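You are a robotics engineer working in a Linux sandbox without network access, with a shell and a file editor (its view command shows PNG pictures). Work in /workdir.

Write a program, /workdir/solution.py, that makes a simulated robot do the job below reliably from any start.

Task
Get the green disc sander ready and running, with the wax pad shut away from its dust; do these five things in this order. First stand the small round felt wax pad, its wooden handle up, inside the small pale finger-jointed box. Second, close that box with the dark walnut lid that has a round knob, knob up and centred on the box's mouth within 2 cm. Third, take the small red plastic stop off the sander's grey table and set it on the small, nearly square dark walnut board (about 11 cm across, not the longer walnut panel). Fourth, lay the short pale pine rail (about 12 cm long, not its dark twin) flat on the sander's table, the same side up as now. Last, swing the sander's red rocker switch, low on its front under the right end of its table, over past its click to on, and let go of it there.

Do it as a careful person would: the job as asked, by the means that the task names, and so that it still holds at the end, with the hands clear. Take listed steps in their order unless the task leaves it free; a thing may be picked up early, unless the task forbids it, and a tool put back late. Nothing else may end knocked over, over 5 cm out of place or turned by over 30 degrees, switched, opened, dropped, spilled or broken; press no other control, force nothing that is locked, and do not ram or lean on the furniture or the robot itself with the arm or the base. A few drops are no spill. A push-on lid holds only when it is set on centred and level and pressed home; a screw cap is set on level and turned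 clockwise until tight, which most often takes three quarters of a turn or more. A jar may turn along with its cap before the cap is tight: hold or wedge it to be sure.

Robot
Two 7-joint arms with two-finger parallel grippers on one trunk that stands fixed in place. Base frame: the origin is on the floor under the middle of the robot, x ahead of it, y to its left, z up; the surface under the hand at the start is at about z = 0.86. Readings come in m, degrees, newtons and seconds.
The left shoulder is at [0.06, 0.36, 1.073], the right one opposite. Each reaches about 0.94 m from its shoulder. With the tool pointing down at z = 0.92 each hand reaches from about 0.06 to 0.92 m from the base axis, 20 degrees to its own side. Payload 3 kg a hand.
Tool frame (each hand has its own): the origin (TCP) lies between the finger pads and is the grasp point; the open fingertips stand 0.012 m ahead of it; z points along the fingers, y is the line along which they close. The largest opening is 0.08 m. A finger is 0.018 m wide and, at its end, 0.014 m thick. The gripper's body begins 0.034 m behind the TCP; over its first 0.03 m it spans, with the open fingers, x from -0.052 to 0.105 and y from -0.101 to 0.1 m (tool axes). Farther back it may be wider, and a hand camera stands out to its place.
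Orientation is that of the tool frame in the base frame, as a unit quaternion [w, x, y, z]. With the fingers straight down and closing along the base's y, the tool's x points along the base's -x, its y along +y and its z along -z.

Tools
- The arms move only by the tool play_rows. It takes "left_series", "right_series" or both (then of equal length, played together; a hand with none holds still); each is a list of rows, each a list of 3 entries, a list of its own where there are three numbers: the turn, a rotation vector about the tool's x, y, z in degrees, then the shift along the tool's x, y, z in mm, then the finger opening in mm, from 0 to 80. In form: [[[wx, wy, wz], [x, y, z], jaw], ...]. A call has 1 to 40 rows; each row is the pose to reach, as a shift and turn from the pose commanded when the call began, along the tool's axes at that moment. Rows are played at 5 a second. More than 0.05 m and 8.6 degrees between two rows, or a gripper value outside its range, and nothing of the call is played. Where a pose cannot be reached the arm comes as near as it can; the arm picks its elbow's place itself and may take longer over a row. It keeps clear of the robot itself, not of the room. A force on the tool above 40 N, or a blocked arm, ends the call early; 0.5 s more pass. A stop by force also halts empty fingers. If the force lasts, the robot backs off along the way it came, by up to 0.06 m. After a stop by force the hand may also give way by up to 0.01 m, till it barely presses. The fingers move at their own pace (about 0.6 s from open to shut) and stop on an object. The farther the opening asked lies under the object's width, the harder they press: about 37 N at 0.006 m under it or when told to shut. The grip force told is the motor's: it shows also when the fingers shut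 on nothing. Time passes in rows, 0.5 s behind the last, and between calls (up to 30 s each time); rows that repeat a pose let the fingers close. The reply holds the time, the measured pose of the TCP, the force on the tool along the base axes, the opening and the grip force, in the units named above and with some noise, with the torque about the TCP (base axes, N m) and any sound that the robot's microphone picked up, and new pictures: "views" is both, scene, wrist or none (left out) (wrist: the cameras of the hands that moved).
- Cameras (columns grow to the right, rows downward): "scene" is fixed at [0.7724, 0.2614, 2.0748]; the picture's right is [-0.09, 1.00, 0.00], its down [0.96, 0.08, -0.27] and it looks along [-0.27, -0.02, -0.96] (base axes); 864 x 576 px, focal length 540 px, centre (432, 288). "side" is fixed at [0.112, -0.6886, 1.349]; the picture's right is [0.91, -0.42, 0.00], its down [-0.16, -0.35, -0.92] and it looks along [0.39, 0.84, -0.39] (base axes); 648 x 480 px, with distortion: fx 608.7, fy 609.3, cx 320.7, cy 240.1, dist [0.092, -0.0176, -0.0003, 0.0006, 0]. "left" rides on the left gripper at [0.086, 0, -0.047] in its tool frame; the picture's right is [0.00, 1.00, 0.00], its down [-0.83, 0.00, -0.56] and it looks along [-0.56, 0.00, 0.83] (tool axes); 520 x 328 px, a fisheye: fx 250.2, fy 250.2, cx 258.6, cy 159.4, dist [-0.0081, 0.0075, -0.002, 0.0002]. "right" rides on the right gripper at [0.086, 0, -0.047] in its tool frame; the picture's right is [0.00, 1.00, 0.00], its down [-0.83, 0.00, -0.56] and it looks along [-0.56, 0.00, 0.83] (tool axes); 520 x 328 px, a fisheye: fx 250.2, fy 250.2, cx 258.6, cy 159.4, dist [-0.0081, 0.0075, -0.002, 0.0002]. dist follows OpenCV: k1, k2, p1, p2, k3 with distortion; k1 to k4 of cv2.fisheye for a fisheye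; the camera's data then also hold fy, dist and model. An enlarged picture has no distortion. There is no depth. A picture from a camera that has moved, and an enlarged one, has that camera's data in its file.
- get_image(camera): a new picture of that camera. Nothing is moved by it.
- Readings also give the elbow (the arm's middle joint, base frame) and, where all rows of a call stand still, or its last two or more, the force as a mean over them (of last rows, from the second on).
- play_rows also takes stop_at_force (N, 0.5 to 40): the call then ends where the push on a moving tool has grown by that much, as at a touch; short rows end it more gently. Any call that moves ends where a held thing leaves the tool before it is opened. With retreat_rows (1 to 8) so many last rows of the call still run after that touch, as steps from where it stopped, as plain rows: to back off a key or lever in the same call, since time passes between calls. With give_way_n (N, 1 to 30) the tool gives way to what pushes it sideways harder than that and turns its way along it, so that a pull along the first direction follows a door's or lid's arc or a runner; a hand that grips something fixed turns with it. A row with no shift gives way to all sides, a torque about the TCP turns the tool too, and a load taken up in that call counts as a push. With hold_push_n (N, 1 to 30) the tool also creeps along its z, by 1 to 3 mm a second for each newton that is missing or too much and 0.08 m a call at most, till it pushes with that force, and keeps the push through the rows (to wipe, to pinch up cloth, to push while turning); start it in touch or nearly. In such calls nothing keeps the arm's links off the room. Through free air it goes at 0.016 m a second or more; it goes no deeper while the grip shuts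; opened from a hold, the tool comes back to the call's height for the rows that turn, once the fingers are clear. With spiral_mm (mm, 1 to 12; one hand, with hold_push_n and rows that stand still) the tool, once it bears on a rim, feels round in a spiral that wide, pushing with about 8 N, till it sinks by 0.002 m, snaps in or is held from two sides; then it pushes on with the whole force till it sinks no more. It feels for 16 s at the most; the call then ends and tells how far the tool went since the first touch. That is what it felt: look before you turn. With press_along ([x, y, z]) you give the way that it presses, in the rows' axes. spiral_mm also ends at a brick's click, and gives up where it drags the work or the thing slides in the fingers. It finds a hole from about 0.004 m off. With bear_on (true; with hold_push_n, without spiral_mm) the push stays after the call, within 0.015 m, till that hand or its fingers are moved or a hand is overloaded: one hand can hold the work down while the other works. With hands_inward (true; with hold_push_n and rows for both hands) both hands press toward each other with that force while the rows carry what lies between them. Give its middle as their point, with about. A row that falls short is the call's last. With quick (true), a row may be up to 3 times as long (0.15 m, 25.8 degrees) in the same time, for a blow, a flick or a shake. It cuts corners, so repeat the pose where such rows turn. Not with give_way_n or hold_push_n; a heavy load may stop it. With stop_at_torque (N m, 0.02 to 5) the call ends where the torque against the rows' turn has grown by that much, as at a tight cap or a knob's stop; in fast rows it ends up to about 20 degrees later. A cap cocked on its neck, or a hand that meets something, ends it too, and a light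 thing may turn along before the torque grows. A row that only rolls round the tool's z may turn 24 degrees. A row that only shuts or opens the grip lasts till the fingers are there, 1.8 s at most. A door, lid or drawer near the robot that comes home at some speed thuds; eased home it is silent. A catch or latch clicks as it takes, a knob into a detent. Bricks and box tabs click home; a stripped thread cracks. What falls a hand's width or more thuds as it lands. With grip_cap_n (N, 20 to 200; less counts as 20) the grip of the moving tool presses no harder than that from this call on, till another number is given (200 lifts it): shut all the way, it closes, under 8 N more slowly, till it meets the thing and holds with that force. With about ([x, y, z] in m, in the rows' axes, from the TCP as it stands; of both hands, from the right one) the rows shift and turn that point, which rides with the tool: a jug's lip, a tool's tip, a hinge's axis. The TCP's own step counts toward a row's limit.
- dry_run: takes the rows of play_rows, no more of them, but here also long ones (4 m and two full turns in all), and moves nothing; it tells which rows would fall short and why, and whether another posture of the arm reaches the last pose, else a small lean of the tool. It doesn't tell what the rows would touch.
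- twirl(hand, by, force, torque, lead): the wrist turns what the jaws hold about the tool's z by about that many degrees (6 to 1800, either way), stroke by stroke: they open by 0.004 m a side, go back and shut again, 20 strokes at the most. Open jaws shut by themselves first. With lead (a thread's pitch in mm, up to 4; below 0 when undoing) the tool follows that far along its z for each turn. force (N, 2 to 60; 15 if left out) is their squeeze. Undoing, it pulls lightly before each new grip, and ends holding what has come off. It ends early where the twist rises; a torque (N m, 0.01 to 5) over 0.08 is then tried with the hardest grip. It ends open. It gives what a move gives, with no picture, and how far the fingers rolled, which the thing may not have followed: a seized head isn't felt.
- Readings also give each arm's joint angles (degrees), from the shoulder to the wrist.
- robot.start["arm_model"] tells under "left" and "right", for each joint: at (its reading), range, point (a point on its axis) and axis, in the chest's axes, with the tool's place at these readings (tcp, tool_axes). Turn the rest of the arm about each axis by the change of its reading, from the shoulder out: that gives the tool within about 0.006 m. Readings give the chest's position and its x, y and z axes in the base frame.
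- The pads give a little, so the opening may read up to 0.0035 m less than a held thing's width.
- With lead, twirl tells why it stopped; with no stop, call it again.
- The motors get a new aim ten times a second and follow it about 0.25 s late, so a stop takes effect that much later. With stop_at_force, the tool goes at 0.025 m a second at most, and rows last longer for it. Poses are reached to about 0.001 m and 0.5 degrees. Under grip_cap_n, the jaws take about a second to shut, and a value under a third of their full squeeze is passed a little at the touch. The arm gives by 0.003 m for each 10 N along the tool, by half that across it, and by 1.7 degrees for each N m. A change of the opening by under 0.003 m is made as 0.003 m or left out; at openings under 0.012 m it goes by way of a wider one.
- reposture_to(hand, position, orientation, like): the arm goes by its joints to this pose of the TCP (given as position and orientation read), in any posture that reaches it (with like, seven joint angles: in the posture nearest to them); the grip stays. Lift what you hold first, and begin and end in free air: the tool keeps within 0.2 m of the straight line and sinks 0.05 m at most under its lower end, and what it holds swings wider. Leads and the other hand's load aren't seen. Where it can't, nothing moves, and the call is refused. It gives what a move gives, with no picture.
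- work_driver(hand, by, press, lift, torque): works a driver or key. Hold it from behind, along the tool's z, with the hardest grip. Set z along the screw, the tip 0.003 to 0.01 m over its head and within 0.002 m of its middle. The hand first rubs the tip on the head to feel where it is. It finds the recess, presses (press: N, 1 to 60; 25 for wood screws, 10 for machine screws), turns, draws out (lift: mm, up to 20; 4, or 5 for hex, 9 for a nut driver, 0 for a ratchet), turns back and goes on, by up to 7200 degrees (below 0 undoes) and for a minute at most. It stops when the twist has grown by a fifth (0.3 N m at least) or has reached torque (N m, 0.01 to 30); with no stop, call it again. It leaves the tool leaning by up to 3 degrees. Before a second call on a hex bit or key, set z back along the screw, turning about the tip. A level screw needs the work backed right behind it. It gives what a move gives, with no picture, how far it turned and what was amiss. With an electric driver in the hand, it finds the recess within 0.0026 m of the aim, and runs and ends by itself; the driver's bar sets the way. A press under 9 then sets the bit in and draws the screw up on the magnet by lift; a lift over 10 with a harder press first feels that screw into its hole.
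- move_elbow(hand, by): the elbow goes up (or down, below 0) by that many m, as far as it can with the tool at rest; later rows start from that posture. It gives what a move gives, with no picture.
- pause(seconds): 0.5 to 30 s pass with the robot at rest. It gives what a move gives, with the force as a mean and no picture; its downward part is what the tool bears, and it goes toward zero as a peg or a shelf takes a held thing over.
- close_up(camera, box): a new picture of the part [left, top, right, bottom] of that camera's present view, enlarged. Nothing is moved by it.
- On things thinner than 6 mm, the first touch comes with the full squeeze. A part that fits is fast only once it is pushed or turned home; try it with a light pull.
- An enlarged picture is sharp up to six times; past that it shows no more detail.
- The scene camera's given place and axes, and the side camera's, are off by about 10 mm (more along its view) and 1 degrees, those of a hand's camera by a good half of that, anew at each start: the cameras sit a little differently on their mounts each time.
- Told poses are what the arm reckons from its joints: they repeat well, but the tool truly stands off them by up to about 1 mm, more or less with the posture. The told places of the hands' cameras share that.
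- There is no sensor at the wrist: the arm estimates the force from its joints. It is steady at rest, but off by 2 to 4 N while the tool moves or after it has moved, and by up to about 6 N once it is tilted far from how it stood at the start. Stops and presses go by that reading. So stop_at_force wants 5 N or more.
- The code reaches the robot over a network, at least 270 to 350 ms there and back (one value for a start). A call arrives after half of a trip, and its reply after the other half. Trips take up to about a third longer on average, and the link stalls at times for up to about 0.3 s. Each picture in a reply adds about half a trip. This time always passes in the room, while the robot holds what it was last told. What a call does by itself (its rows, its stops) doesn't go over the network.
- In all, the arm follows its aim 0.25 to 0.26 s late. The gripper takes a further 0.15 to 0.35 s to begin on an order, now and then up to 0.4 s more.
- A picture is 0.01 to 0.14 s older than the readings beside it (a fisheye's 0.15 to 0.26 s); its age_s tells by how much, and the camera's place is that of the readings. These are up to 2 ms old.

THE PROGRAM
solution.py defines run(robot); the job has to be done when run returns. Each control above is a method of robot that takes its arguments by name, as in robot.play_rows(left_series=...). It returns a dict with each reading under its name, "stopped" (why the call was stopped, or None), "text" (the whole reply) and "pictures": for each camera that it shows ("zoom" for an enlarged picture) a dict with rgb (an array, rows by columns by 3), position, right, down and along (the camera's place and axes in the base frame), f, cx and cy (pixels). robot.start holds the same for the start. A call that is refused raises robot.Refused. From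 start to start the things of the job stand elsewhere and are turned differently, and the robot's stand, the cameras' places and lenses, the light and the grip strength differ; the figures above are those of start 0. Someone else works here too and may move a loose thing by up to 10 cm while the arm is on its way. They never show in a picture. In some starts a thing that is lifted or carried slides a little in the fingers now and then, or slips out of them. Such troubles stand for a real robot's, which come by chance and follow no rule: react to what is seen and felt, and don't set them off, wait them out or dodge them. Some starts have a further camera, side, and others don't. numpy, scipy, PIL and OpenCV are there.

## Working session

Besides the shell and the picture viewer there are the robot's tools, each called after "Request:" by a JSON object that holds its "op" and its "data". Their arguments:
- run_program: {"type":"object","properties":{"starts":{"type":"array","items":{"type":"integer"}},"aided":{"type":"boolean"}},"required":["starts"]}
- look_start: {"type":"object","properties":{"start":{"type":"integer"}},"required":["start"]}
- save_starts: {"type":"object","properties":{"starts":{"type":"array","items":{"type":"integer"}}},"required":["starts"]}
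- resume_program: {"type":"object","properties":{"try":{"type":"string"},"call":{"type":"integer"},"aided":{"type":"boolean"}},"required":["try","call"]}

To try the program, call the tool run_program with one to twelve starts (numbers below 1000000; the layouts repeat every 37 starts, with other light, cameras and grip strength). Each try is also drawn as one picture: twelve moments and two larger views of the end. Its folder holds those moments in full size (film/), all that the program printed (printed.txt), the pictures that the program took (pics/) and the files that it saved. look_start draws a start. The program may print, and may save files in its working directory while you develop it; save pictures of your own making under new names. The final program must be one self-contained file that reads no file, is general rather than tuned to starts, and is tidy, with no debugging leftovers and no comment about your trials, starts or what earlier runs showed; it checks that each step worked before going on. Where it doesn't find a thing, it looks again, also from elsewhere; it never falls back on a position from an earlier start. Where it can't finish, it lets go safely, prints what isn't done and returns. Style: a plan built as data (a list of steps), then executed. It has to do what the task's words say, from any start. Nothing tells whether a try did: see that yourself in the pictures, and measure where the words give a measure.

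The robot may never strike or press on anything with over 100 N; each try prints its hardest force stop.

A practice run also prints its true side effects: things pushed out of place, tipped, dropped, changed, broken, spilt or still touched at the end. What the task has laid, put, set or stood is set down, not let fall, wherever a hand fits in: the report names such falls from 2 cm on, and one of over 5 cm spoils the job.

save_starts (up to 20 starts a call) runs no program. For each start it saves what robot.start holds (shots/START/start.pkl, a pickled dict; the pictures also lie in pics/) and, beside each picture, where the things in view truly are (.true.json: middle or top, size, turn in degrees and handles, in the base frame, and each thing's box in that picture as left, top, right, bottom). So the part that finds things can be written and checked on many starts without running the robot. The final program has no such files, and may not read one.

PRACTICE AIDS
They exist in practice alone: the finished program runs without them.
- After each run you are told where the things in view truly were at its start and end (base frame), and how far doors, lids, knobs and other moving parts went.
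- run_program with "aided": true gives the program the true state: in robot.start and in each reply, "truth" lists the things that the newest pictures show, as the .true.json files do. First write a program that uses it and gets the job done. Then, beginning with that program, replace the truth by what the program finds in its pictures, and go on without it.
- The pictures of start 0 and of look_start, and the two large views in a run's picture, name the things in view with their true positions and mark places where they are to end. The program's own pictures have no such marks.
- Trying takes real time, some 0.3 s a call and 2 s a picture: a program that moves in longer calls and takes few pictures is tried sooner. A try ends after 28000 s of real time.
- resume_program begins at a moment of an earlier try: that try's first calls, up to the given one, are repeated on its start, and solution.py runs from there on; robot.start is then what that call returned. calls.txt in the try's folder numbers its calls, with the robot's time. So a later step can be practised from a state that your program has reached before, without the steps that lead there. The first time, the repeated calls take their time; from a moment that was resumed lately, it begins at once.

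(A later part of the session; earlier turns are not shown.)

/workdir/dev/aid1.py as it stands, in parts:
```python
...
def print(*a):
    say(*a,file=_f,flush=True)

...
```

Request:
{"op": "run_program", "data": {"starts": [1,2,3,5,6,7,8,9,10,11], "aided": true}}

```text
start 1: the program ran to its end; ended at 203 s after 105 calls; force stops 0; side effects: none; picture: runs/010_start1/film.png
truly, at the start (base frame, m): felt wax pad middle [0.493, 0.164, 0.885], turned -24.0 degrees; finger-jointed box top [0.7, 0.11, 0.865], turned -90.0 degrees; walnut box lid middle [0.291, -0.032, 0.877], turned -90.0 degrees; box mouth top [0.7, 0.11, 0.916], turned -90.0 degrees; red rail stop middle [0.717, 0.406, 0.985], turned 79.0 degrees; walnut blank middle [0.83, 0.629, 0.868], turned 107.0 degrees; pegged pine rail middle [0.62, 0.512, 0.871], turned -175.0 degrees; sander table top [0.746, 0.34, 0.97], turned -90.0 degrees; sander switch middle [0.793, 0.219, 0.908], turned to -11.0 degrees (shut -11.0, open 11.0); head up button middle [0.575, -0.072, 0.911], slid to -0.0 (shut 0.0, open 0.002); carver power button middle [0.555, -0.028, 0.911], slid to -0.0 (shut 0.0, open 0.002); carriage forward button middle [0.575, -0.113, 0.911], slid to -0.0 (shut 0.0, open 0.002); head down button middle [0.532, -0.072, 0.911], slid to -0.0 (shut 0.0, open 0.002); carriage back button middle [0.532, -0.113, 0.911], slid to -0.0 (shut 0.0, open 0.002); gantry away button middle [0.575, -0.154, 0.911], slid to -0.0 (shut 0.0, open 0.002); gantry return button middle [0.532, -0.154, 0.911], slid to -0.0 (shut 0.0, open 0.002)
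truly, at the end (base frame, m): felt wax pad middle [0.7, 0.11, 0.89], turned -15.0 degrees; walnut box lid middle [0.701, 0.111, 0.933], turned -90.0 degrees; box mouth top [0.7, 0.11, 0.916], turned -90.0 degrees; red rail stop middle [0.83, 0.628, 0.891], turned 107.0 degrees; walnut blank middle [0.83, 0.629, 0.868], turned 107.0 degrees; pegged pine rail middle [0.744, 0.378, 0.981], turned 111.0 degrees; sander table top [0.746, 0.34, 0.97], turned -90.0 degrees; sander switch middle [0.793, 0.219, 0.908], turned to 10.9 degrees (shut -11.0, open 11.0); oil dish middle [0.56, 0.63, 0.875], turned -82.0 degrees
truly, parts that move: sander switch turns from -11 (shut) to 11 (open) degrees: -11 at the start, -11 to 10.9 on the way, 10.9 at the end; head up button slides from 0 (shut) to 2 (open) mm: -0 at the start, -0 to -0 on the way, -0 at the end; carver power button slides from 0 (shut) to 2 (open) mm: -0 at the start, -0 to -0 on the way, -0 at the end; carriage forward button slides from 0 (shut) to 2 (open) mm: -0 at the start, -0 to -0 on the way, -0 at the end; head down button slides from 0 (shut) to 2 (open) mm: -0 at the start, -0 to -0 on the way, -0 at the end; carriage back button slides from 0 (shut) to 2 (open) mm: -0 at the start, -0 to -0 on the way, -0 at the end; gantry away button slides from 0 (shut) to 2 (open) mm: -0 at the start, -0 to -0 on the way, -0 at the end; gantry return button slides from 0 (shut) to 2 (open) mm: -0 at the start, -0 to -0 on the way, -0 at the end

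start 2: the program ran to its end; ended at 209 s after 104 calls; force stops 0; side effects: none; picture: runs/010_start2/film.png
truly, at the start (base frame, m): felt wax pad middle [0.368, 0.163, 0.885], turned 32.0 degrees; finger-jointed box top [0.7, 0.11, 0.865], turned -90.0 degrees; walnut box lid middle [0.428, 0.008, 0.877], turned -90.0 degrees; box mouth top [0.7, 0.11, 0.916], turned -90.0 degrees; red rail stop middle [0.753, 0.299, 0.985], turned -133.0 degrees; walnut blank middle [0.872, 0.579, 0.868], turned 110.0 degrees; pegged pine rail middle [0.414, 0.556, 0.871], turned -161.0 degrees; sander table top [0.746, 0.34, 0.97], turned -90.0 degrees; sander switch middle [0.793, 0.219, 0.908], turned to -11.0 degrees (shut -11.0, open 11.0); head up button middle [0.575, -0.072, 0.911], slid to -0.0 (shut 0.0, open 0.002); carver power button middle [0.555, -0.028, 0.911], slid to -0.0 (shut 0.0, open 0.002); carriage forward button middle [0.575, -0.113, 0.911], slid to -0.0 (shut 0.0, open 0.002); head down button middle [0.532, -0.072, 0.911], slid to -0.0 (shut 0.0, open 0.002); carriage back button middle [0.532, -0.113, 0.911], slid to -0.0 (shut 0.0, open 0.002); gantry away button middle [0.575, -0.154, 0.911], slid to -0.0 (shut 0.0, open 0.002); gantry return button middle [0.532, -0.154, 0.911], slid to -0.0 (shut 0.0, open 0.002)
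truly, at the end (base frame, m): felt wax pad middle [0.7, 0.11, 0.89], turned 45.0 degrees; walnut box lid middle [0.7, 0.109, 0.933], turned -90.0 degrees; box mouth top [0.7, 0.11, 0.916], turned -90.0 degrees; red rail stop middle [0.872, 0.578, 0.891], turned 155.0 degrees; walnut blank middle [0.872, 0.579, 0.868], turned 110.0 degrees; pegged pine rail middle [0.745, 0.305, 0.981], turned 69.0 degrees; sander table top [0.746, 0.34, 0.97], turned -90.0 degrees; sander switch middle [0.793, 0.219, 0.908], turned to 10.9 degrees (shut -11.0, open 11.0); oil dish middle [0.56, 0.63, 0.875], turned -82.0 degrees
truly, parts that move: sander switch turns from -11 (shut) to 11 (open) degrees: -11 at the start, -11 to 10.9 on the way, 10.9 at the end; head up button slides from 0 (shut) to 2 (open) mm: -0 at the start, -0 to -0 on the way, -0 at the end; carver power button slides from 0 (shut) to 2 (open) mm: -0 at the start, -0 to -0 on the way, -0 at the end; carriage forward button slides from 0 (shut) to 2 (open) mm: -0 at the start, -0 to -0 on the way, -0 at the end; head down button slides from 0 (shut) to 2 (open) mm: -0 at the start, -0 to -0 on the way, -0 at the end; carriage back button slides from 0 (shut) to 2 (open) mm: -0 at the start, -0 to -0 on the way, -0 at the end; gantry away button slides from 0 (shut) to 2 (open) mm: -0 at the start, -0 to -0 on the way, -0 at the end; gantry return button slides from 0 (shut) to 2 (open) mm: -0 at the start, -0 to -0 on the way, -0 at the end

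start 3: the program ran to its end; ended at 216 s after 108 calls; force stops 0; side effects: none; picture: runs/010_start3/film.png
truly, at the start (base frame, m): felt wax pad middle [0.801, -0.052, 0.885], turned 109.0 degrees; finger-jointed box top [0.7, -0.09, 0.865], turned -90.0 degrees; walnut box lid middle [0.288, -0.12, 0.877], turned -90.0 degrees; box mouth top [0.7, -0.09, 0.916], turned -90.0 degrees; red rail stop middle [0.715, 0.171, 0.985], turned -121.0 degrees; walnut blank middle [0.881, 0.386, 0.868], turned 146.0 degrees; pegged pine rail middle [0.682, 0.329, 0.871], turned -4.0 degrees; sander table top [0.746, 0.14, 0.97], turned -90.0 degrees; sander switch middle [0.793, 0.019, 0.908], turned to -11.0 degrees (shut -11.0, open 11.0); carver power button middle [0.555, -0.228, 0.911], slid to -0.0 (shut 0.0, open 0.002); head down button middle [0.532, -0.272, 0.911], slid to -0.0 (shut 0.0, open 0.002); head up button middle [0.575, -0.272, 0.911], slid to -0.0 (shut 0.0, open 0.002); pegged walnut rail middle [0.602, 0.215, 0.871], turned 7.0 degrees; carriage back button middle [0.532, -0.313, 0.911], slid to -0.0 (shut 0.0, open 0.002); carriage forward button middle [0.575, -0.313, 0.911], slid to -0.0 (shut 0.0, open 0.002); oil dish middle [0.56, 0.43, 0.875], turned -82.0 degrees
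truly, at the end (base frame, m): felt wax pad middle [0.7, -0.091, 0.89], turned 74.0 degrees; walnut box lid middle [0.701, -0.09, 0.933], turned -90.0 degrees; box mouth top [0.7, -0.09, 0.916], turned -90.0 degrees; red rail stop middle [0.881, 0.385, 0.891], turned -94.0 degrees; walnut blank middle [0.881, 0.386, 0.868], turned 146.0 degrees; pegged pine rail middle [0.746, 0.174, 0.981], turned -70.0 degrees; sander table top [0.746, 0.14, 0.97], turned -90.0 degrees; sander switch middle [0.793, 0.019, 0.908], turned to 10.9 degrees (shut -11.0, open 11.0); sanding block middle [0.575, 0.535, 0.875], turned -19.0 degrees; gantry return button middle [0.532, -0.354, 0.911], slid to -0.0 (shut 0.0, open 0.002)
truly, parts that move: sander switch turns from -11 (shut) to 11 (open) degrees: -11 at the start, -11 to 10.9 on the way, 10.9 at the end; carver power button slides from 0 (shut) to 2 (open) mm: -0 at the start, -0 to -0 on the way, -0 at the end; head down button slides from 0 (shut) to 2 (open) mm: -0 at the start, -0 to -0 on the way, -0 at the end; head up button slides from 0 (shut) to 2 (open) mm: -0 at the start, -0 to -0 on the way, -0 at the end; carriage back button slides from 0 (shut) to 2 (open) mm: -0 at the start, -0 to -0 on the way, -0 at the end; carriage forward button slides from 0 (shut) to 2 (open) mm: -0 at the start, -0 to -0 on the way, -0 at the end; gantry return button slides from 0 (shut) to 2 (open) mm: -0 at the start, -0 to -0 on the way, -0 at the end; gantry away button slides from 0 (shut) to 2 (open) mm: -0 at the start, -0 to -0 on the way, -0 at the end

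start 5: the program ran to its end; ended at 232 s after 111 calls; force stops 1, the hardest at 40 N; side effects: none; picture: runs/010_start5/film.png
truly, at the start (base frame, m): felt wax pad middle [0.475, -0.044, 0.885], turned 155.0 degrees; finger-jointed box top [0.7, -0.19, 0.865], turned -90.0 degrees; walnut box lid middle [0.273, -0.255, 0.877], turned -90.0 degrees; box mouth top [0.7, -0.19, 0.916], turned -90.0 degrees; red rail stop middle [0.764, 0.047, 0.985], turned -6.0 degrees; walnut blank middle [0.861, 0.287, 0.868], turned 158.0 degrees; pegged pine rail middle [0.456, 0.199, 0.871], turned 104.0 degrees; sander table top [0.746, 0.04, 0.97], turned -90.0 degrees; sander switch middle [0.793, -0.081, 0.908], turned to -11.0 degrees (shut -11.0, open 11.0); pegged walnut rail middle [0.602, 0.115, 0.871], turned 7.0 degrees; carver power button middle [0.555, -0.328, 0.911], slid to -0.0 (shut 0.0, open 0.002); sanding disc middle [0.804, 0.04, 0.985], turned to 0.0 degrees (shut 0.0, open 360.0); oil dish middle [0.56, 0.33, 0.875], turned -82.0 degrees; head down button middle [0.532, -0.372, 0.911], slid to -0.0 (shut 0.0, open 0.002); head up button middle [0.575, -0.372, 0.911], slid to -0.0 (shut 0.0, open 0.002); finger-jointed box middle [0.7, -0.19, 0.89], turned -90.0 degrees
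truly, at the end (base frame, m): felt wax pad middle [0.701, -0.19, 0.89], turned 134.0 degrees; walnut box lid middle [0.7, -0.19, 0.933], turned -90.0 degrees; box mouth top [0.7, -0.19, 0.916], turned -90.0 degrees; red rail stop middle [0.861, 0.287, 0.891], turned 8.0 degrees; walnut blank middle [0.861, 0.287, 0.868], turned 158.0 degrees; pegged pine rail middle [0.746, 0.006, 0.981], turned 70.0 degrees; sander table top [0.746, 0.04, 0.97], turned -90.0 degrees; sander switch middle [0.793, -0.081, 0.908], turned to -11.0 degrees (shut -11.0, open 11.0); gantry return button middle [0.532, -0.454, 0.911], slid to -0.0 (shut 0.0, open 0.002); gantry away button middle [0.575, -0.454, 0.911], slid to -0.0 (shut 0.0, open 0.002); carriage back button middle [0.532, -0.413, 0.911], slid to -0.0 (shut 0.0, open 0.002); carriage forward button middle [0.575, -0.413, 0.911], slid to -0.0 (shut 0.0, open 0.002); head down button middle [0.532, -0.372, 0.911], slid to -0.0 (shut 0.0, open 0.002); walnut panel middle [0.6, 0.585, 0.868], turned -90.0 degrees
truly, parts that move: sander switch turns from -11 (shut) to 11 (open) degrees: -11 at the start, -11 to -8.4 on the way, -11 at the end; carver power button slides from 0 (shut) to 2 (open) mm: -0 at the start, -0 to -0 on the way, -0 at the end; sanding disc turns from 0 (shut) to 360 (open) degrees: 0 at the start, 0 to 0 on the way, 0 at the end; head down button slides from 0 (shut) to 2 (open) mm: -0 at the start, -0 to -0 on the way, -0 at the end; head up button slides from 0 (shut) to 2 (open) mm: -0 at the start, -0 to -0 on the way, -0 at the end; carriage back button slides from 0 (shut) to 2 (open) mm: -0 at the start, -0 to -0 on the way, -0 at the end; carriage forward button slides from 0 (shut) to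 2 (open) mm: -0 at the start, -0 to -0 on the way, -0 at the end; gantry return button slides from 0 (shut) to 2 (open) mm: -0 at the start, -0 to -0 on the way, -0 at the end

start 6: the program ran to its end; ended at 71 s after 37 calls; force stops 0; side effects: wax pad tipped; wax pad was dropped, not set down; felt wax pad was let fall 7 cm into its place; picture: runs/010_start6/film.png
truly, at the start (base frame, m): felt wax pad middle [0.587, 0.076, 0.885], turned -147.0 degrees; finger-jointed box top [0.75, 0.06, 0.865], turned -90.0 degrees; walnut box lid middle [0.442, -0.049, 0.877], turned -90.0 degrees; box mouth top [0.75, 0.06, 0.916], turned -90.0 degrees; red rail stop middle [0.775, 0.313, 0.985], turned 20.0 degrees; walnut blank middle [0.864, 0.513, 0.868], turned 68.0 degrees; pegged pine rail middle [0.526, 0.474, 0.871], turned -91.0 degrees; sander table top [0.796, 0.29, 0.97], turned -90.0 degrees; sander switch middle [0.843, 0.169, 0.908], turned to -11.0 degrees (shut -11.0, open 11.0); carver power button middle [0.605, -0.078, 0.911], slid to -0.0 (shut 0.0, open 0.002); head down button middle [0.582, -0.122, 0.911], slid to -0.0 (shut 0.0, open 0.002); head up button middle [0.625, -0.122, 0.911], slid to -0.0 (shut 0.0, open 0.002); pegged walnut rail middle [0.652, 0.365, 0.871], turned 7.0 degrees; carriage back button middle [0.582, -0.163, 0.911], slid to -0.0 (shut 0.0, open 0.002); carriage forward button middle [0.625, -0.163, 0.911], slid to -0.0 (shut 0.0, open 0.002); wax tin lid middle [0.62, 0.21, 0.883], turned -80.0 degrees
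truly, at the end (base frame, m): felt wax pad middle [0.755, 0.099, 0.887], turned 177.0 degrees; finger-jointed box top [0.75, 0.06, 0.865], turned -90.0 degrees; walnut box lid middle [0.442, -0.049, 0.877], turned -90.0 degrees; box mouth top [0.75, 0.06, 0.916], turned -90.0 degrees; red rail stop middle [0.775, 0.313, 0.985], turned 20.0 degrees; walnut blank middle [0.864, 0.513, 0.868], turned 68.0 degrees; pegged pine rail middle [0.526, 0.474, 0.871], turned -91.0 degrees; sander table top [0.796, 0.29, 0.97], turned -90.0 degrees; sander switch middle [0.843, 0.169, 0.908], turned to -11.0 degrees (shut -11.0, open 11.0); finger-jointed box middle [0.75, 0.06, 0.89], turned -90.0 degrees; carver cord middle [0.789, -0.099, 0.868]; carver power button middle [0.605, -0.078, 0.911], slid to -0.0 (shut 0.0, open 0.002); wax tin lid middle [0.62, 0.21, 0.883], turned -80.0 degrees; head up button middle [0.625, -0.122, 0.911], slid to -0.0 (shut 0.0, open 0.002); wax tin middle [0.62, 0.21, 0.872], turned -80.0 degrees; sanding disc middle [0.854, 0.29, 0.985], turned to 0.0 degrees (shut 0.0, open 360.0)
truly, parts that move: sander switch turns from -11 (shut) to 11 (open) degrees: -11 at the start, -11 to -11 on the way, -11 at the end; carver power button slides from 0 (shut) to 2 (open) mm: -0 at the start, -0 to -0 on the way, -0 at the end; head down button slides from 0 (shut) to 2 (open) mm: -0 at the start, -0 to -0 on the way, -0 at the end; head up button slides from 0 (shut) to 2 (open) mm: -0 at the start, -0 to -0 on the way, -0 at the end; carriage back button slides from 0 (shut) to 2 (open) mm: -0 at the start, -0 to -0 on the way, -0 at the end; carriage forward button slides from 0 (shut) to 2 (open) mm: -0 at the start, -0 to -0 on the way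, -0 at the end; gantry return button slides from 0 (shut) to 2 (open) mm: -0 at the start, -0 to -0 on the way, -0 at the end; gantry away button slides from 0 (shut) to 2 (open) mm: -0 at the start, -0 to -0 on the way, -0 at the end

start 7: the program ran to its end; ended at 207 s after 106 calls; force stops 0; side effects: none; picture: runs/010_start7/film.png
truly, at the start (base frame, m): felt wax pad middle [0.359, 0.21, 0.885], turned 135.0 degrees; finger-jointed box top [0.7, 0.11, 0.865], turned -90.0 degrees; walnut box lid middle [0.431, -0.004, 0.877], turned -90.0 degrees; box mouth top [0.7, 0.11, 0.916], turned -90.0 degrees; red rail stop middle [0.772, 0.398, 0.985], turned 16.0 degrees; walnut blank middle [0.865, 0.551, 0.868], turned 94.0 degrees; pegged pine rail middle [0.466, 0.464, 0.871], turned -68.0 degrees; sander table top [0.746, 0.34, 0.97], turned -90.0 degrees; sander switch middle [0.793, 0.219, 0.908], turned to -11.0 degrees (shut -11.0, open 11.0); carver power button middle [0.555, -0.028, 0.911], slid to -0.0 (shut 0.0, open 0.002); head up button middle [0.575, -0.072, 0.911], slid to -0.0 (shut 0.0, open 0.002); head down button middle [0.532, -0.072, 0.911], slid to -0.0 (shut 0.0, open 0.002); carriage forward button middle [0.575, -0.113, 0.911], slid to -0.0 (shut 0.0, open 0.002); carriage back button middle [0.532, -0.113, 0.911], slid to -0.0 (shut 0.0, open 0.002); gantry away button middle [0.575, -0.154, 0.911], slid to -0.0 (shut 0.0, open 0.002); gantry return button middle [0.532, -0.154, 0.911], slid to -0.0 (shut 0.0, open 0.002)
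truly, at the end (base frame, m): felt wax pad middle [0.701, 0.112, 0.89], turned 150.0 degrees; walnut box lid middle [0.7, 0.111, 0.933], turned -90.0 degrees; box mouth top [0.7, 0.11, 0.916], turned -90.0 degrees; red rail stop middle [0.864, 0.552, 0.891], turned -27.0 degrees; walnut blank middle [0.865, 0.551, 0.868], turned 94.0 degrees; pegged pine rail middle [0.744, 0.302, 0.981], turned -111.0 degrees; sander table top [0.746, 0.34, 0.97], turned -90.0 degrees; sander switch middle [0.793, 0.219, 0.908], turned to 11.0 degrees (shut -11.0, open 11.0); oil dish middle [0.56, 0.63, 0.875], turned -82.0 degrees
truly, parts that move: sander switch turns from -11 (shut) to 11 (open) degrees: -11 at the start, -11 to 11 on the way, 11 at the end; carver power button slides from 0 (shut) to 2 (open) mm: -0 at the start, -0 to -0 on the way, -0 at the end; head up button slides from 0 (shut) to 2 (open) mm: -0 at the start, -0 to -0 on the way, -0 at the end; head down button slides from 0 (shut) to 2 (open) mm: -0 at the start, -0 to -0 on the way, -0 at the end; carriage forward button slides from 0 (shut) to 2 (open) mm: -0 at the start, -0 to -0 on the way, -0 at the end; carriage back button slides from 0 (shut) to 2 (open) mm: -0 at the start, -0 to -0 on the way, -0 at the end; gantry away button slides from 0 (shut) to 2 (open) mm: -0 at the start, -0 to -0 on the way, -0 at the end; gantry return button slides from 0 (shut) to 2 (open) mm: -0 at the start, -0 to -0 on the way, -0 at the end

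start 8: the program ran to its end; ended at 221 s after 107 calls; force stops 0; side effects: none; picture: runs/010_start8/film.png
truly, at the start (base frame, m): felt wax pad middle [0.431, 0.027, 0.885], turned -35.0 degrees; finger-jointed box top [0.75, 0.11, 0.865], turned -90.0 degrees; walnut box lid middle [0.506, 0.218, 0.877], turned -90.0 degrees; box mouth top [0.75, 0.11, 0.916], turned -90.0 degrees; red rail stop middle [0.769, 0.38, 0.985], turned -158.0 degrees; walnut blank middle [0.83, 0.6, 0.868], turned 177.0 degrees; pegged pine rail middle [0.488, 0.436, 0.871], turned 33.0 degrees; sander table top [0.796, 0.34, 0.97], turned -90.0 degrees; sander switch middle [0.843, 0.219, 0.908], turned to -11.0 degrees (shut -11.0, open 11.0); carver power button middle [0.605, -0.028, 0.911], slid to -0.0 (shut 0.0, open 0.002); head down button middle [0.582, -0.072, 0.911], slid to -0.0 (shut 0.0, open 0.002); carriage back button middle [0.582, -0.113, 0.911], slid to -0.0 (shut 0.0, open 0.002); head up button middle [0.625, -0.072, 0.911], slid to -0.0 (shut 0.0, open 0.002); carriage forward button middle [0.625, -0.113, 0.911], slid to -0.0 (shut 0.0, open 0.002); gantry return button middle [0.582, -0.154, 0.911], slid to -0.0 (shut 0.0, open 0.002); gantry away button middle [0.625, -0.154, 0.911], slid to -0.0 (shut 0.0, open 0.002)
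truly, at the end (base frame, m): felt wax pad middle [0.746, 0.11, 0.89], turned -14.0 degrees; walnut box lid middle [0.745, 0.111, 0.933], turned -89.0 degrees; box mouth top [0.745, 0.11, 0.916], turned -89.0 degrees; red rail stop middle [0.831, 0.6, 0.891], turned -168.0 degrees; walnut blank middle [0.83, 0.6, 0.868], turned 177.0 degrees; pegged pine rail middle [0.794, 0.302, 0.981], turned -111.0 degrees; sander table top [0.796, 0.34, 0.97], turned -90.0 degrees; sander switch middle [0.843, 0.219, 0.908], turned to 10.9 degrees (shut -11.0, open 11.0)
truly, parts that move: sander switch turns from -11 (shut) to 11 (open) degrees: -11 at the start, -11 to 10.9 on the way, 10.9 at the end; carver power button slides from 0 (shut) to 2 (open) mm: -0 at the start, -0 to -0 on the way, -0 at the end; head down button slides from 0 (shut) to 2 (open) mm: -0 at the start, -0 to -0 on the way, -0 at the end; carriage back button slides from 0 (shut) to 2 (open) mm: -0 at the start, -0 to -0 on the way, -0 at the end; head up button slides from 0 (shut) to 2 (open) mm: -0 at the start, -0 to -0 on the way, -0 at the end; carriage forward button slides from 0 (shut) to 2 (open) mm: -0 at the start, -0 to -0 on the way, -0 at the end; gantry return button slides from 0 (shut) to 2 (open) mm: -0 at the start, -0 to -0 on the way, -0 at the end; gantry away button slides from 0 (shut) to 2 (open) mm: -0 at the start, -0 to -0 on the way, -0 at the end

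start 9: the program ran to its end; ended at 253 s after 111 calls; force stops 0; side effects: none; picture: runs/010_start9/film.png
truly, at the start (base frame, m): felt wax pad middle [0.375, 0.008, 0.885], turned -168.0 degrees; finger-jointed box top [0.7, -0.19, 0.865], turned -90.0 degrees; walnut box lid middle [0.319, -0.362, 0.877], turned -90.0 degrees; box mouth top [0.7, -0.19, 0.916], turned -90.0 degrees; red rail stop middle [0.717, -0.033, 0.985], turned -151.0 degrees; walnut blank middle [0.884, 0.298, 0.868], turned -103.0 degrees; pegged pine rail middle [0.549, 0.211, 0.871], turned 160.0 degrees; sander table top [0.746, 0.04, 0.97], turned -90.0 degrees; sander switch middle [0.793, -0.081, 0.908], turned to -11.0 degrees (shut -11.0, open 11.0); carver power button middle [0.555, -0.328, 0.911], slid to -0.0 (shut 0.0, open 0.002); head down button middle [0.532, -0.372, 0.911], slid to -0.0 (shut 0.0, open 0.002); head up button middle [0.575, -0.372, 0.911], slid to -0.0 (shut 0.0, open 0.002); carriage back button middle [0.532, -0.413, 0.911], slid to -0.0 (shut 0.0, open 0.002); carriage forward button middle [0.575, -0.413, 0.911], slid to -0.0 (shut 0.0, open 0.002); finger-jointed box middle [0.7, -0.19, 0.89], turned -90.0 degrees; gantry return button middle [0.532, -0.454, 0.911], slid to -0.0 (shut 0.0, open 0.002)
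truly, at the end (base frame, m): felt wax pad middle [0.701, -0.192, 0.89], turned 164.0 degrees; walnut box lid middle [0.701, -0.193, 0.933], turned -91.0 degrees; box mouth top [0.701, -0.192, 0.916], turned -91.0 degrees; red rail stop middle [0.884, 0.298, 0.891], turned -178.0 degrees; walnut blank middle [0.884, 0.298, 0.868], turned -103.0 degrees; pegged pine rail middle [0.744, 0.077, 0.981], turned 111.0 degrees; sander table top [0.746, 0.04, 0.97], turned -90.0 degrees; sander switch middle [0.793, -0.081, 0.908], turned to 10.9 degrees (shut -11.0, open 11.0); gantry return button middle [0.532, -0.454, 0.911], slid to -0.0 (shut 0.0, open 0.002); gantry away button middle [0.575, -0.454, 0.911], slid to -0.0 (shut 0.0, open 0.002); carriage back button middle [0.532, -0.413, 0.911], slid to -0.0 (shut 0.0, open 0.002); carriage forward button middle [0.575, -0.413, 0.911], slid to -0.0 (shut 0.0, open 0.002); head down button middle [0.532, -0.372, 0.911], slid to -0.0 (shut 0.0, open 0.002); walnut panel middle [0.6, 0.585, 0.868], turned -90.0 degrees
truly, parts that move: sander switch turns from -11 (shut) to 11 (open) degrees: -11 at the start, -11 to 10.9 on the way, 10.9 at the end; carver power button slides from 0 (shut) to 2 (open) mm: -0 at the start, -0 to -0 on the way, -0 at the end; head down button slides from 0 (shut) to 2 (open) mm: -0 at the start, -0 to -0 on the way, -0 at the end; head up button slides from 0 (shut) to 2 (open) mm: -0 at the start, -0 to -0 on the way, -0 at the end; carriage back button slides from 0 (shut) to 2 (open) mm: -0 at the start, -0 to -0 on the way, -0 at the end; carriage forward button slides from 0 (shut) to 2 (open) mm: -0 at the start, -0 to -0 on the way, -0 at the end; gantry return button slides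 from 0 (shut) to 2 (open) mm: -0 at the start, -0 to -0 on the way, -0 at the end; gantry away button slides from 0 (shut) to 2 (open) mm: -0 at the start, -0 to -0 on the way, -0 at the end

start 10: the program ran to its end; ended at 151 s after 70 calls; force stops 0; side effects: none; picture: runs/010_start10/film.png
truly, at the start (base frame, m): felt wax pad middle [0.506, 0.095, 0.885], turned 41.0 degrees; finger-jointed box top [0.7, 0.11, 0.865], turned -90.0 degrees; walnut box lid middle [0.334, 0.001, 0.877], turned -90.0 degrees; box mouth top [0.7, 0.11, 0.916], turned -90.0 degrees; red rail stop middle [0.77, 0.325, 0.985], turned -114.0 degrees; walnut blank middle [0.818, 0.538, 0.868], turned 175.0 degrees; pegged pine rail middle [0.472, 0.448, 0.871], turned 64.0 degrees; sander table top [0.746, 0.34, 0.97], turned -90.0 degrees; sander switch middle [0.793, 0.219, 0.908], turned to -11.0 degrees (shut -11.0, open 11.0); head up button middle [0.575, -0.072, 0.911], slid to -0.0 (shut 0.0, open 0.002); head down button middle [0.532, -0.072, 0.911], slid to -0.0 (shut 0.0, open 0.002); carver power button middle [0.555, -0.028, 0.911], slid to -0.0 (shut 0.0, open 0.002); carriage forward button middle [0.575, -0.113, 0.911], slid to -0.0 (shut 0.0, open 0.002); carriage back button middle [0.532, -0.113, 0.911], slid to -0.0 (shut 0.0, open 0.002); gantry away button middle [0.575, -0.154, 0.911], slid to -0.0 (shut 0.0, open 0.002); gantry return button middle [0.532, -0.154, 0.911], slid to -0.0 (shut 0.0, open 0.002)
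truly, at the end (base frame, m): felt wax pad middle [0.7, 0.11, 0.89], turned 60.0 degrees; walnut box lid middle [0.7, 0.11, 0.933], turned -90.0 degrees; box mouth top [0.7, 0.11, 0.916], turned -90.0 degrees; red rail stop middle [0.77, 0.33, 0.985], turned -108.0 degrees; walnut blank middle [0.818, 0.538, 0.868], turned 175.0 degrees; pegged pine rail middle [0.472, 0.448, 0.871], turned 64.0 degrees; sander table top [0.746, 0.34, 0.97], turned -90.0 degrees; sander switch middle [0.793, 0.219, 0.908], turned to -11.0 degrees (shut -11.0, open 11.0); sanding disc middle [0.804, 0.34, 0.985], turned to 0.0 degrees (shut 0.0, open 360.0); pegged walnut rail middle [0.602, 0.415, 0.871], turned 7.0 degrees; wax tin lid middle [0.57, 0.26, 0.883], turned -80.0 degrees; wax tin middle [0.57, 0.26, 0.872], turned -80.0 degrees; finger-jointed box middle [0.7, 0.11, 0.89], turned -90.0 degrees; sander cord middle [0.958, 0.112, 0.867]; oil dish middle [0.56, 0.63, 0.875], turned -82.0 degrees; carver cord middle [0.739, -0.049, 0.868]
truly, parts that move: sander switch turns from -11 (shut) to 11 (open) degrees: -11 at the start, -11 to -11 on the way, -11 at the end; head up button slides from 0 (shut) to 2 (open) mm: -0 at the start, -0 to -0 on the way, -0 at the end; head down button slides from 0 (shut) to 2 (open) mm: -0 at the start, -0 to -0 on the way, -0 at the end; carver power button slides from 0 (shut) to 2 (open) mm: -0 at the start, -0 to -0 on the way, -0 at the end; carriage forward button slides from 0 (shut) to 2 (open) mm: -0 at the start, -0 to -0 on the way, -0 at the end; carriage back button slides from 0 (shut) to 2 (open) mm: -0 at the start, -0 to -0 on the way, -0 at the end; gantry away button slides from 0 (shut) to 2 (open) mm: -0 at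 the start, -0 to -0 on the way, -0 at the end; gantry return button slides from 0 (shut) to 2 (open) mm: -0 at the start, -0 to -0 on the way, -0 at the end

start 11: the program ran to its end; ended at 144 s after 61 calls; force stops 0; side effects: none; picture: runs/010_start11/film.png
truly, at the start (base frame, m): felt wax pad middle [0.712, 0.066, 0.885], turned -119.0 degrees; finger-jointed box top [0.75, -0.14, 0.865], turned -90.0 degrees; walnut box lid middle [0.415, -0.034, 0.877], turned -90.0 degrees; box mouth top [0.75, -0.14, 0.916], turned -90.0 degrees; red rail stop middle [0.825, 0.091, 0.985], turned 110.0 degrees; walnut blank middle [0.835, 0.286, 0.868], turned 86.0 degrees; pegged pine rail middle [0.594, 0.271, 0.871], turned -161.0 degrees; sander table top [0.796, 0.09, 0.97], turned -90.0 degrees; sander switch middle [0.843, -0.031, 0.908], turned to -11.0 degrees (shut -11.0, open 11.0); carver power button middle [0.605, -0.278, 0.911], slid to -0.0 (shut 0.0, open 0.002); pegged walnut rail middle [0.652, 0.165, 0.871], turned 7.0 degrees; head down button middle [0.582, -0.322, 0.911], slid to -0.0 (shut 0.0, open 0.002); head up button middle [0.625, -0.322, 0.911], slid to -0.0 (shut 0.0, open 0.002); carriage back button middle [0.582, -0.363, 0.911], slid to -0.0 (shut 0.0, open 0.002); sanding disc middle [0.854, 0.09, 0.985], turned to 0.0 degrees (shut 0.0, open 360.0); oil dish middle [0.61, 0.38, 0.875], turned -82.0 degrees
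truly, at the end (base frame, m): felt wax pad middle [0.753, -0.138, 0.89], turned -135.0 degrees; finger-jointed box top [0.752, -0.138, 0.865], turned -90.0 degrees; walnut box lid middle [0.753, -0.137, 0.933], turned -90.0 degrees; box mouth top [0.752, -0.138, 0.916], turned -90.0 degrees; red rail stop middle [0.825, 0.091, 0.985], turned 110.0 degrees; walnut blank middle [0.835, 0.286, 0.868], turned 86.0 degrees; pegged pine rail middle [0.594, 0.271, 0.871], turned -161.0 degrees; sander table top [0.796, 0.09, 0.97], turned -90.0 degrees; sander switch middle [0.843, -0.031, 0.908], turned to -11.0 degrees (shut -11.0, open 11.0); finger-jointed box middle [0.752, -0.138, 0.89], turned -90.0 degrees; carver cord middle [0.789, -0.299, 0.868]; carver power button middle [0.605, -0.278, 0.911], slid to -0.0 (shut 0.0, open 0.002); wax tin lid middle [0.62, 0.01, 0.883], turned -80.0 degrees; wax tin middle [0.62, 0.01, 0.872], turned -80.0 degrees; head up button middle [0.625, -0.322, 0.911], slid to -0.0 (shut 0.0, open 0.002); sanding disc middle [0.854, 0.09, 0.985], turned to 0.0 degrees (shut 0.0, open 360.0)
truly, parts that move: sander switch turns from -11 (shut) to 11 (open) degrees: -11 at the start, -11 to -11 on the way, -11 at the end; carver power button slides from 0 (shut) to 2 (open) mm: -0 at the start, -0 to -0 on the way, -0 at the end; head down button slides from 0 (shut) to 2 (open) mm: -0 at the start, -0 to -0 on the way, -0 at the end; head up button slides from 0 (shut) to 2 (open) mm: -0 at the start, -0 to -0 on the way, -0 at the end; carriage back button slides from 0 (shut) to 2 (open) mm: -0 at the start, -0 to -0 on the way, -0 at the end; sanding disc turns from 0 (shut) to 360 (open) degrees: 0 at the start, 0 to 0 on the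 way, 0 at the end; carriage forward button slides from 0 (shut) to 2 (open) mm: -0 at the start, -0 to -0 on the way, -0 at the end; gantry return button slides from 0 (shut) to 2 (open) mm: -0 at the start, -0 to -0 on the way, -0 at the end
```

```bash
cd /workdir; for s in 1 2 3 5 6 7 8 9 10 11; do echo "== $s"; grep -E "MOVED|SPIRAL|SETBACK|NOPLAN|TEXT" runs/010_start$s/detail.txt | cut -c1-130; grep -E "^   (lifted|over)" runs/010_start$s/detail.txt | python3 -c "
import sys,re
for l in sys.stdin:
    t=re.search(r\"'tilt': (\d+)\",l); d=[float(x) for x in l[l.rfind('[')+1:l.rfind(']')].split()]
    if (t and int(t[1])>2) or max(map(abs,d))>2.5: print(l[:150].rstrip())
"; done; tail -7 runs/010_start6/detail.txt | cut -c1-250; tail -8 runs/010_start5/detail.txt| cut -c1-200; grep -h SPIRAL runs/010_start8/detail.txt
```

```text
== 1
   TEXT ['heard: click']
== 2
   TEXT ['heard: click']
== 3
   TEXT ['heard: click']
== 5
== 6
SETBACK the left arm was stopped: stopped in row 7 (left hand): the held thing left the tool; the commanded pose is now the measur
   setback_pad MOVED pad [168.  23. -85.] -36 t 68.3
== 7
   TEXT ['heard: click']
== 8
   hover_lid MOVED lid [ -8. -56.   0.] 0 t 81.9
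   SPIRAL [-5.6  1.8 -1.2] nt angles: [8.5, -27.8, -29.5, 111.6, -13.1, 92.8, -18.9]|right_elbow: [-0.0171, -0.4131, 1.3862]|left 
   after_lid MOVED pad [-4.  0.  0.] 0 t 127.5
   after_lid MOVED lid [-5.  1.  0.] 1 t 127.5
   after_lid MOVED box [-5.  0.  0.] 1 t 127.5
   TEXT ['heard: click']
== 9
   SPIRAL [ 1.2 -2.7 -0.6] ight_joint angles: [3.9, 41.9, 13.4, 74.3, -3.5, 85.1, 16.3]|right_elbow: [0.329, -0.323, 1.255]|right 
   after_lid MOVED lid [ 1. -3.  0.] -1 t 134.7
   TEXT ['heard: click']
== 10
   hover_pad MOVED pad [ 83. -44.   0.] 6 t 52.4
SETBACK the left arm was stopped: stopped in row 4 (left hand): the held thing left the tool; the commanded pose is now the measur
   setback_stop MOVED stop [0. 5. 0.] 6 t 148.3
== 11
   SPIRAL [ 2.7  0.3 -3.1] joint angles: [4.7, 41.3, 17.6, 79.0, -13.0, 62.4, 24.3]|right_elbow: [0.325, -0.313, 1.259]|right join
   after_lid MOVED pad [3. 2. 0.] 0 t 143.1
   after_lid MOVED lid [3. 3. 0.] 0 t 143.1
NOPLAN stop
left joints allow a turn about the tool's z of: [230.0, -120.0]
chest position: [-0.0001, -0.0002, 1.0731]
chest axes: [[1.0, 0.0, 0.0001], [0.0, 1.0, 0.0], [-0.0001, 0.0, 1.0]]
stopped in row 7 (left hand): the held thing left the tool; the commanded pose is now the measured one
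   setback_pad MOVED pad [168.  23. -85.] -36 t 68.3
[{'centre': [0.755, 0.099, 0.887], 'yaw': 177.0, 'tilt': 95}] [0.7491 0.0599 0.9797]
[{'centre': [0.755, 0.099, 0.887], 'yaw': 177.0, 'tilt': 95}]
   STOP stopped in row 8 (right hand): the force on the tool changed by as muc [-0.9, 0.2, 1.6]
   down [ 0.5  0.1 -0.1] [-0.9, 0.2, 1.6]
   after [{'centre': [0.746, 0.006, 0.981], 'yaw': 70.0, 'tilt': 0}] goal [0.745 0.003 0.97 ] 69 [16.0, 33.8, 11.6, 75.7, 0.6, 63.9, -43.8]
switch right 0.08 [ 82. -29. -19.] True
   push 0 [-2.9 -0.6  1.7] [-10.9, -4.1, 8.4] [{'centre': [0.793, -0.081, 0.908], 'now': -10.1}]
   STOP stopped in row 3 (right hand): the force on the tool passed its limit  [-4.4, -2.0, 2.5]
   push 0.002 [-2.3 -0.8  1.3] [-4.4, -2.0, 2.5] [{'centre': [0.792, -0.081, 0.908], 'now': -8.4}]
231.5
   SPIRAL [-5.6  1.8 -1.2] nt angles: [8.5, -27.8, -29.5, 111.6, -13.1, 92.8, -18.9]|right_elbow: [-0.0171, -0.4131, 1.3862]|left joints allow a turn about the tool's z of: [250.0, -100.0]|the left tool went since the first touch: [-0.0064, 0.0027, -0.0055]|chest position: [-0.0002, -0.0002, 1.073]|chest axes: [[1.0, 0.0, 0.0002], [0.0, 1.0, 0.0001], [-0.0002, -0.0001, 1.0]]
```

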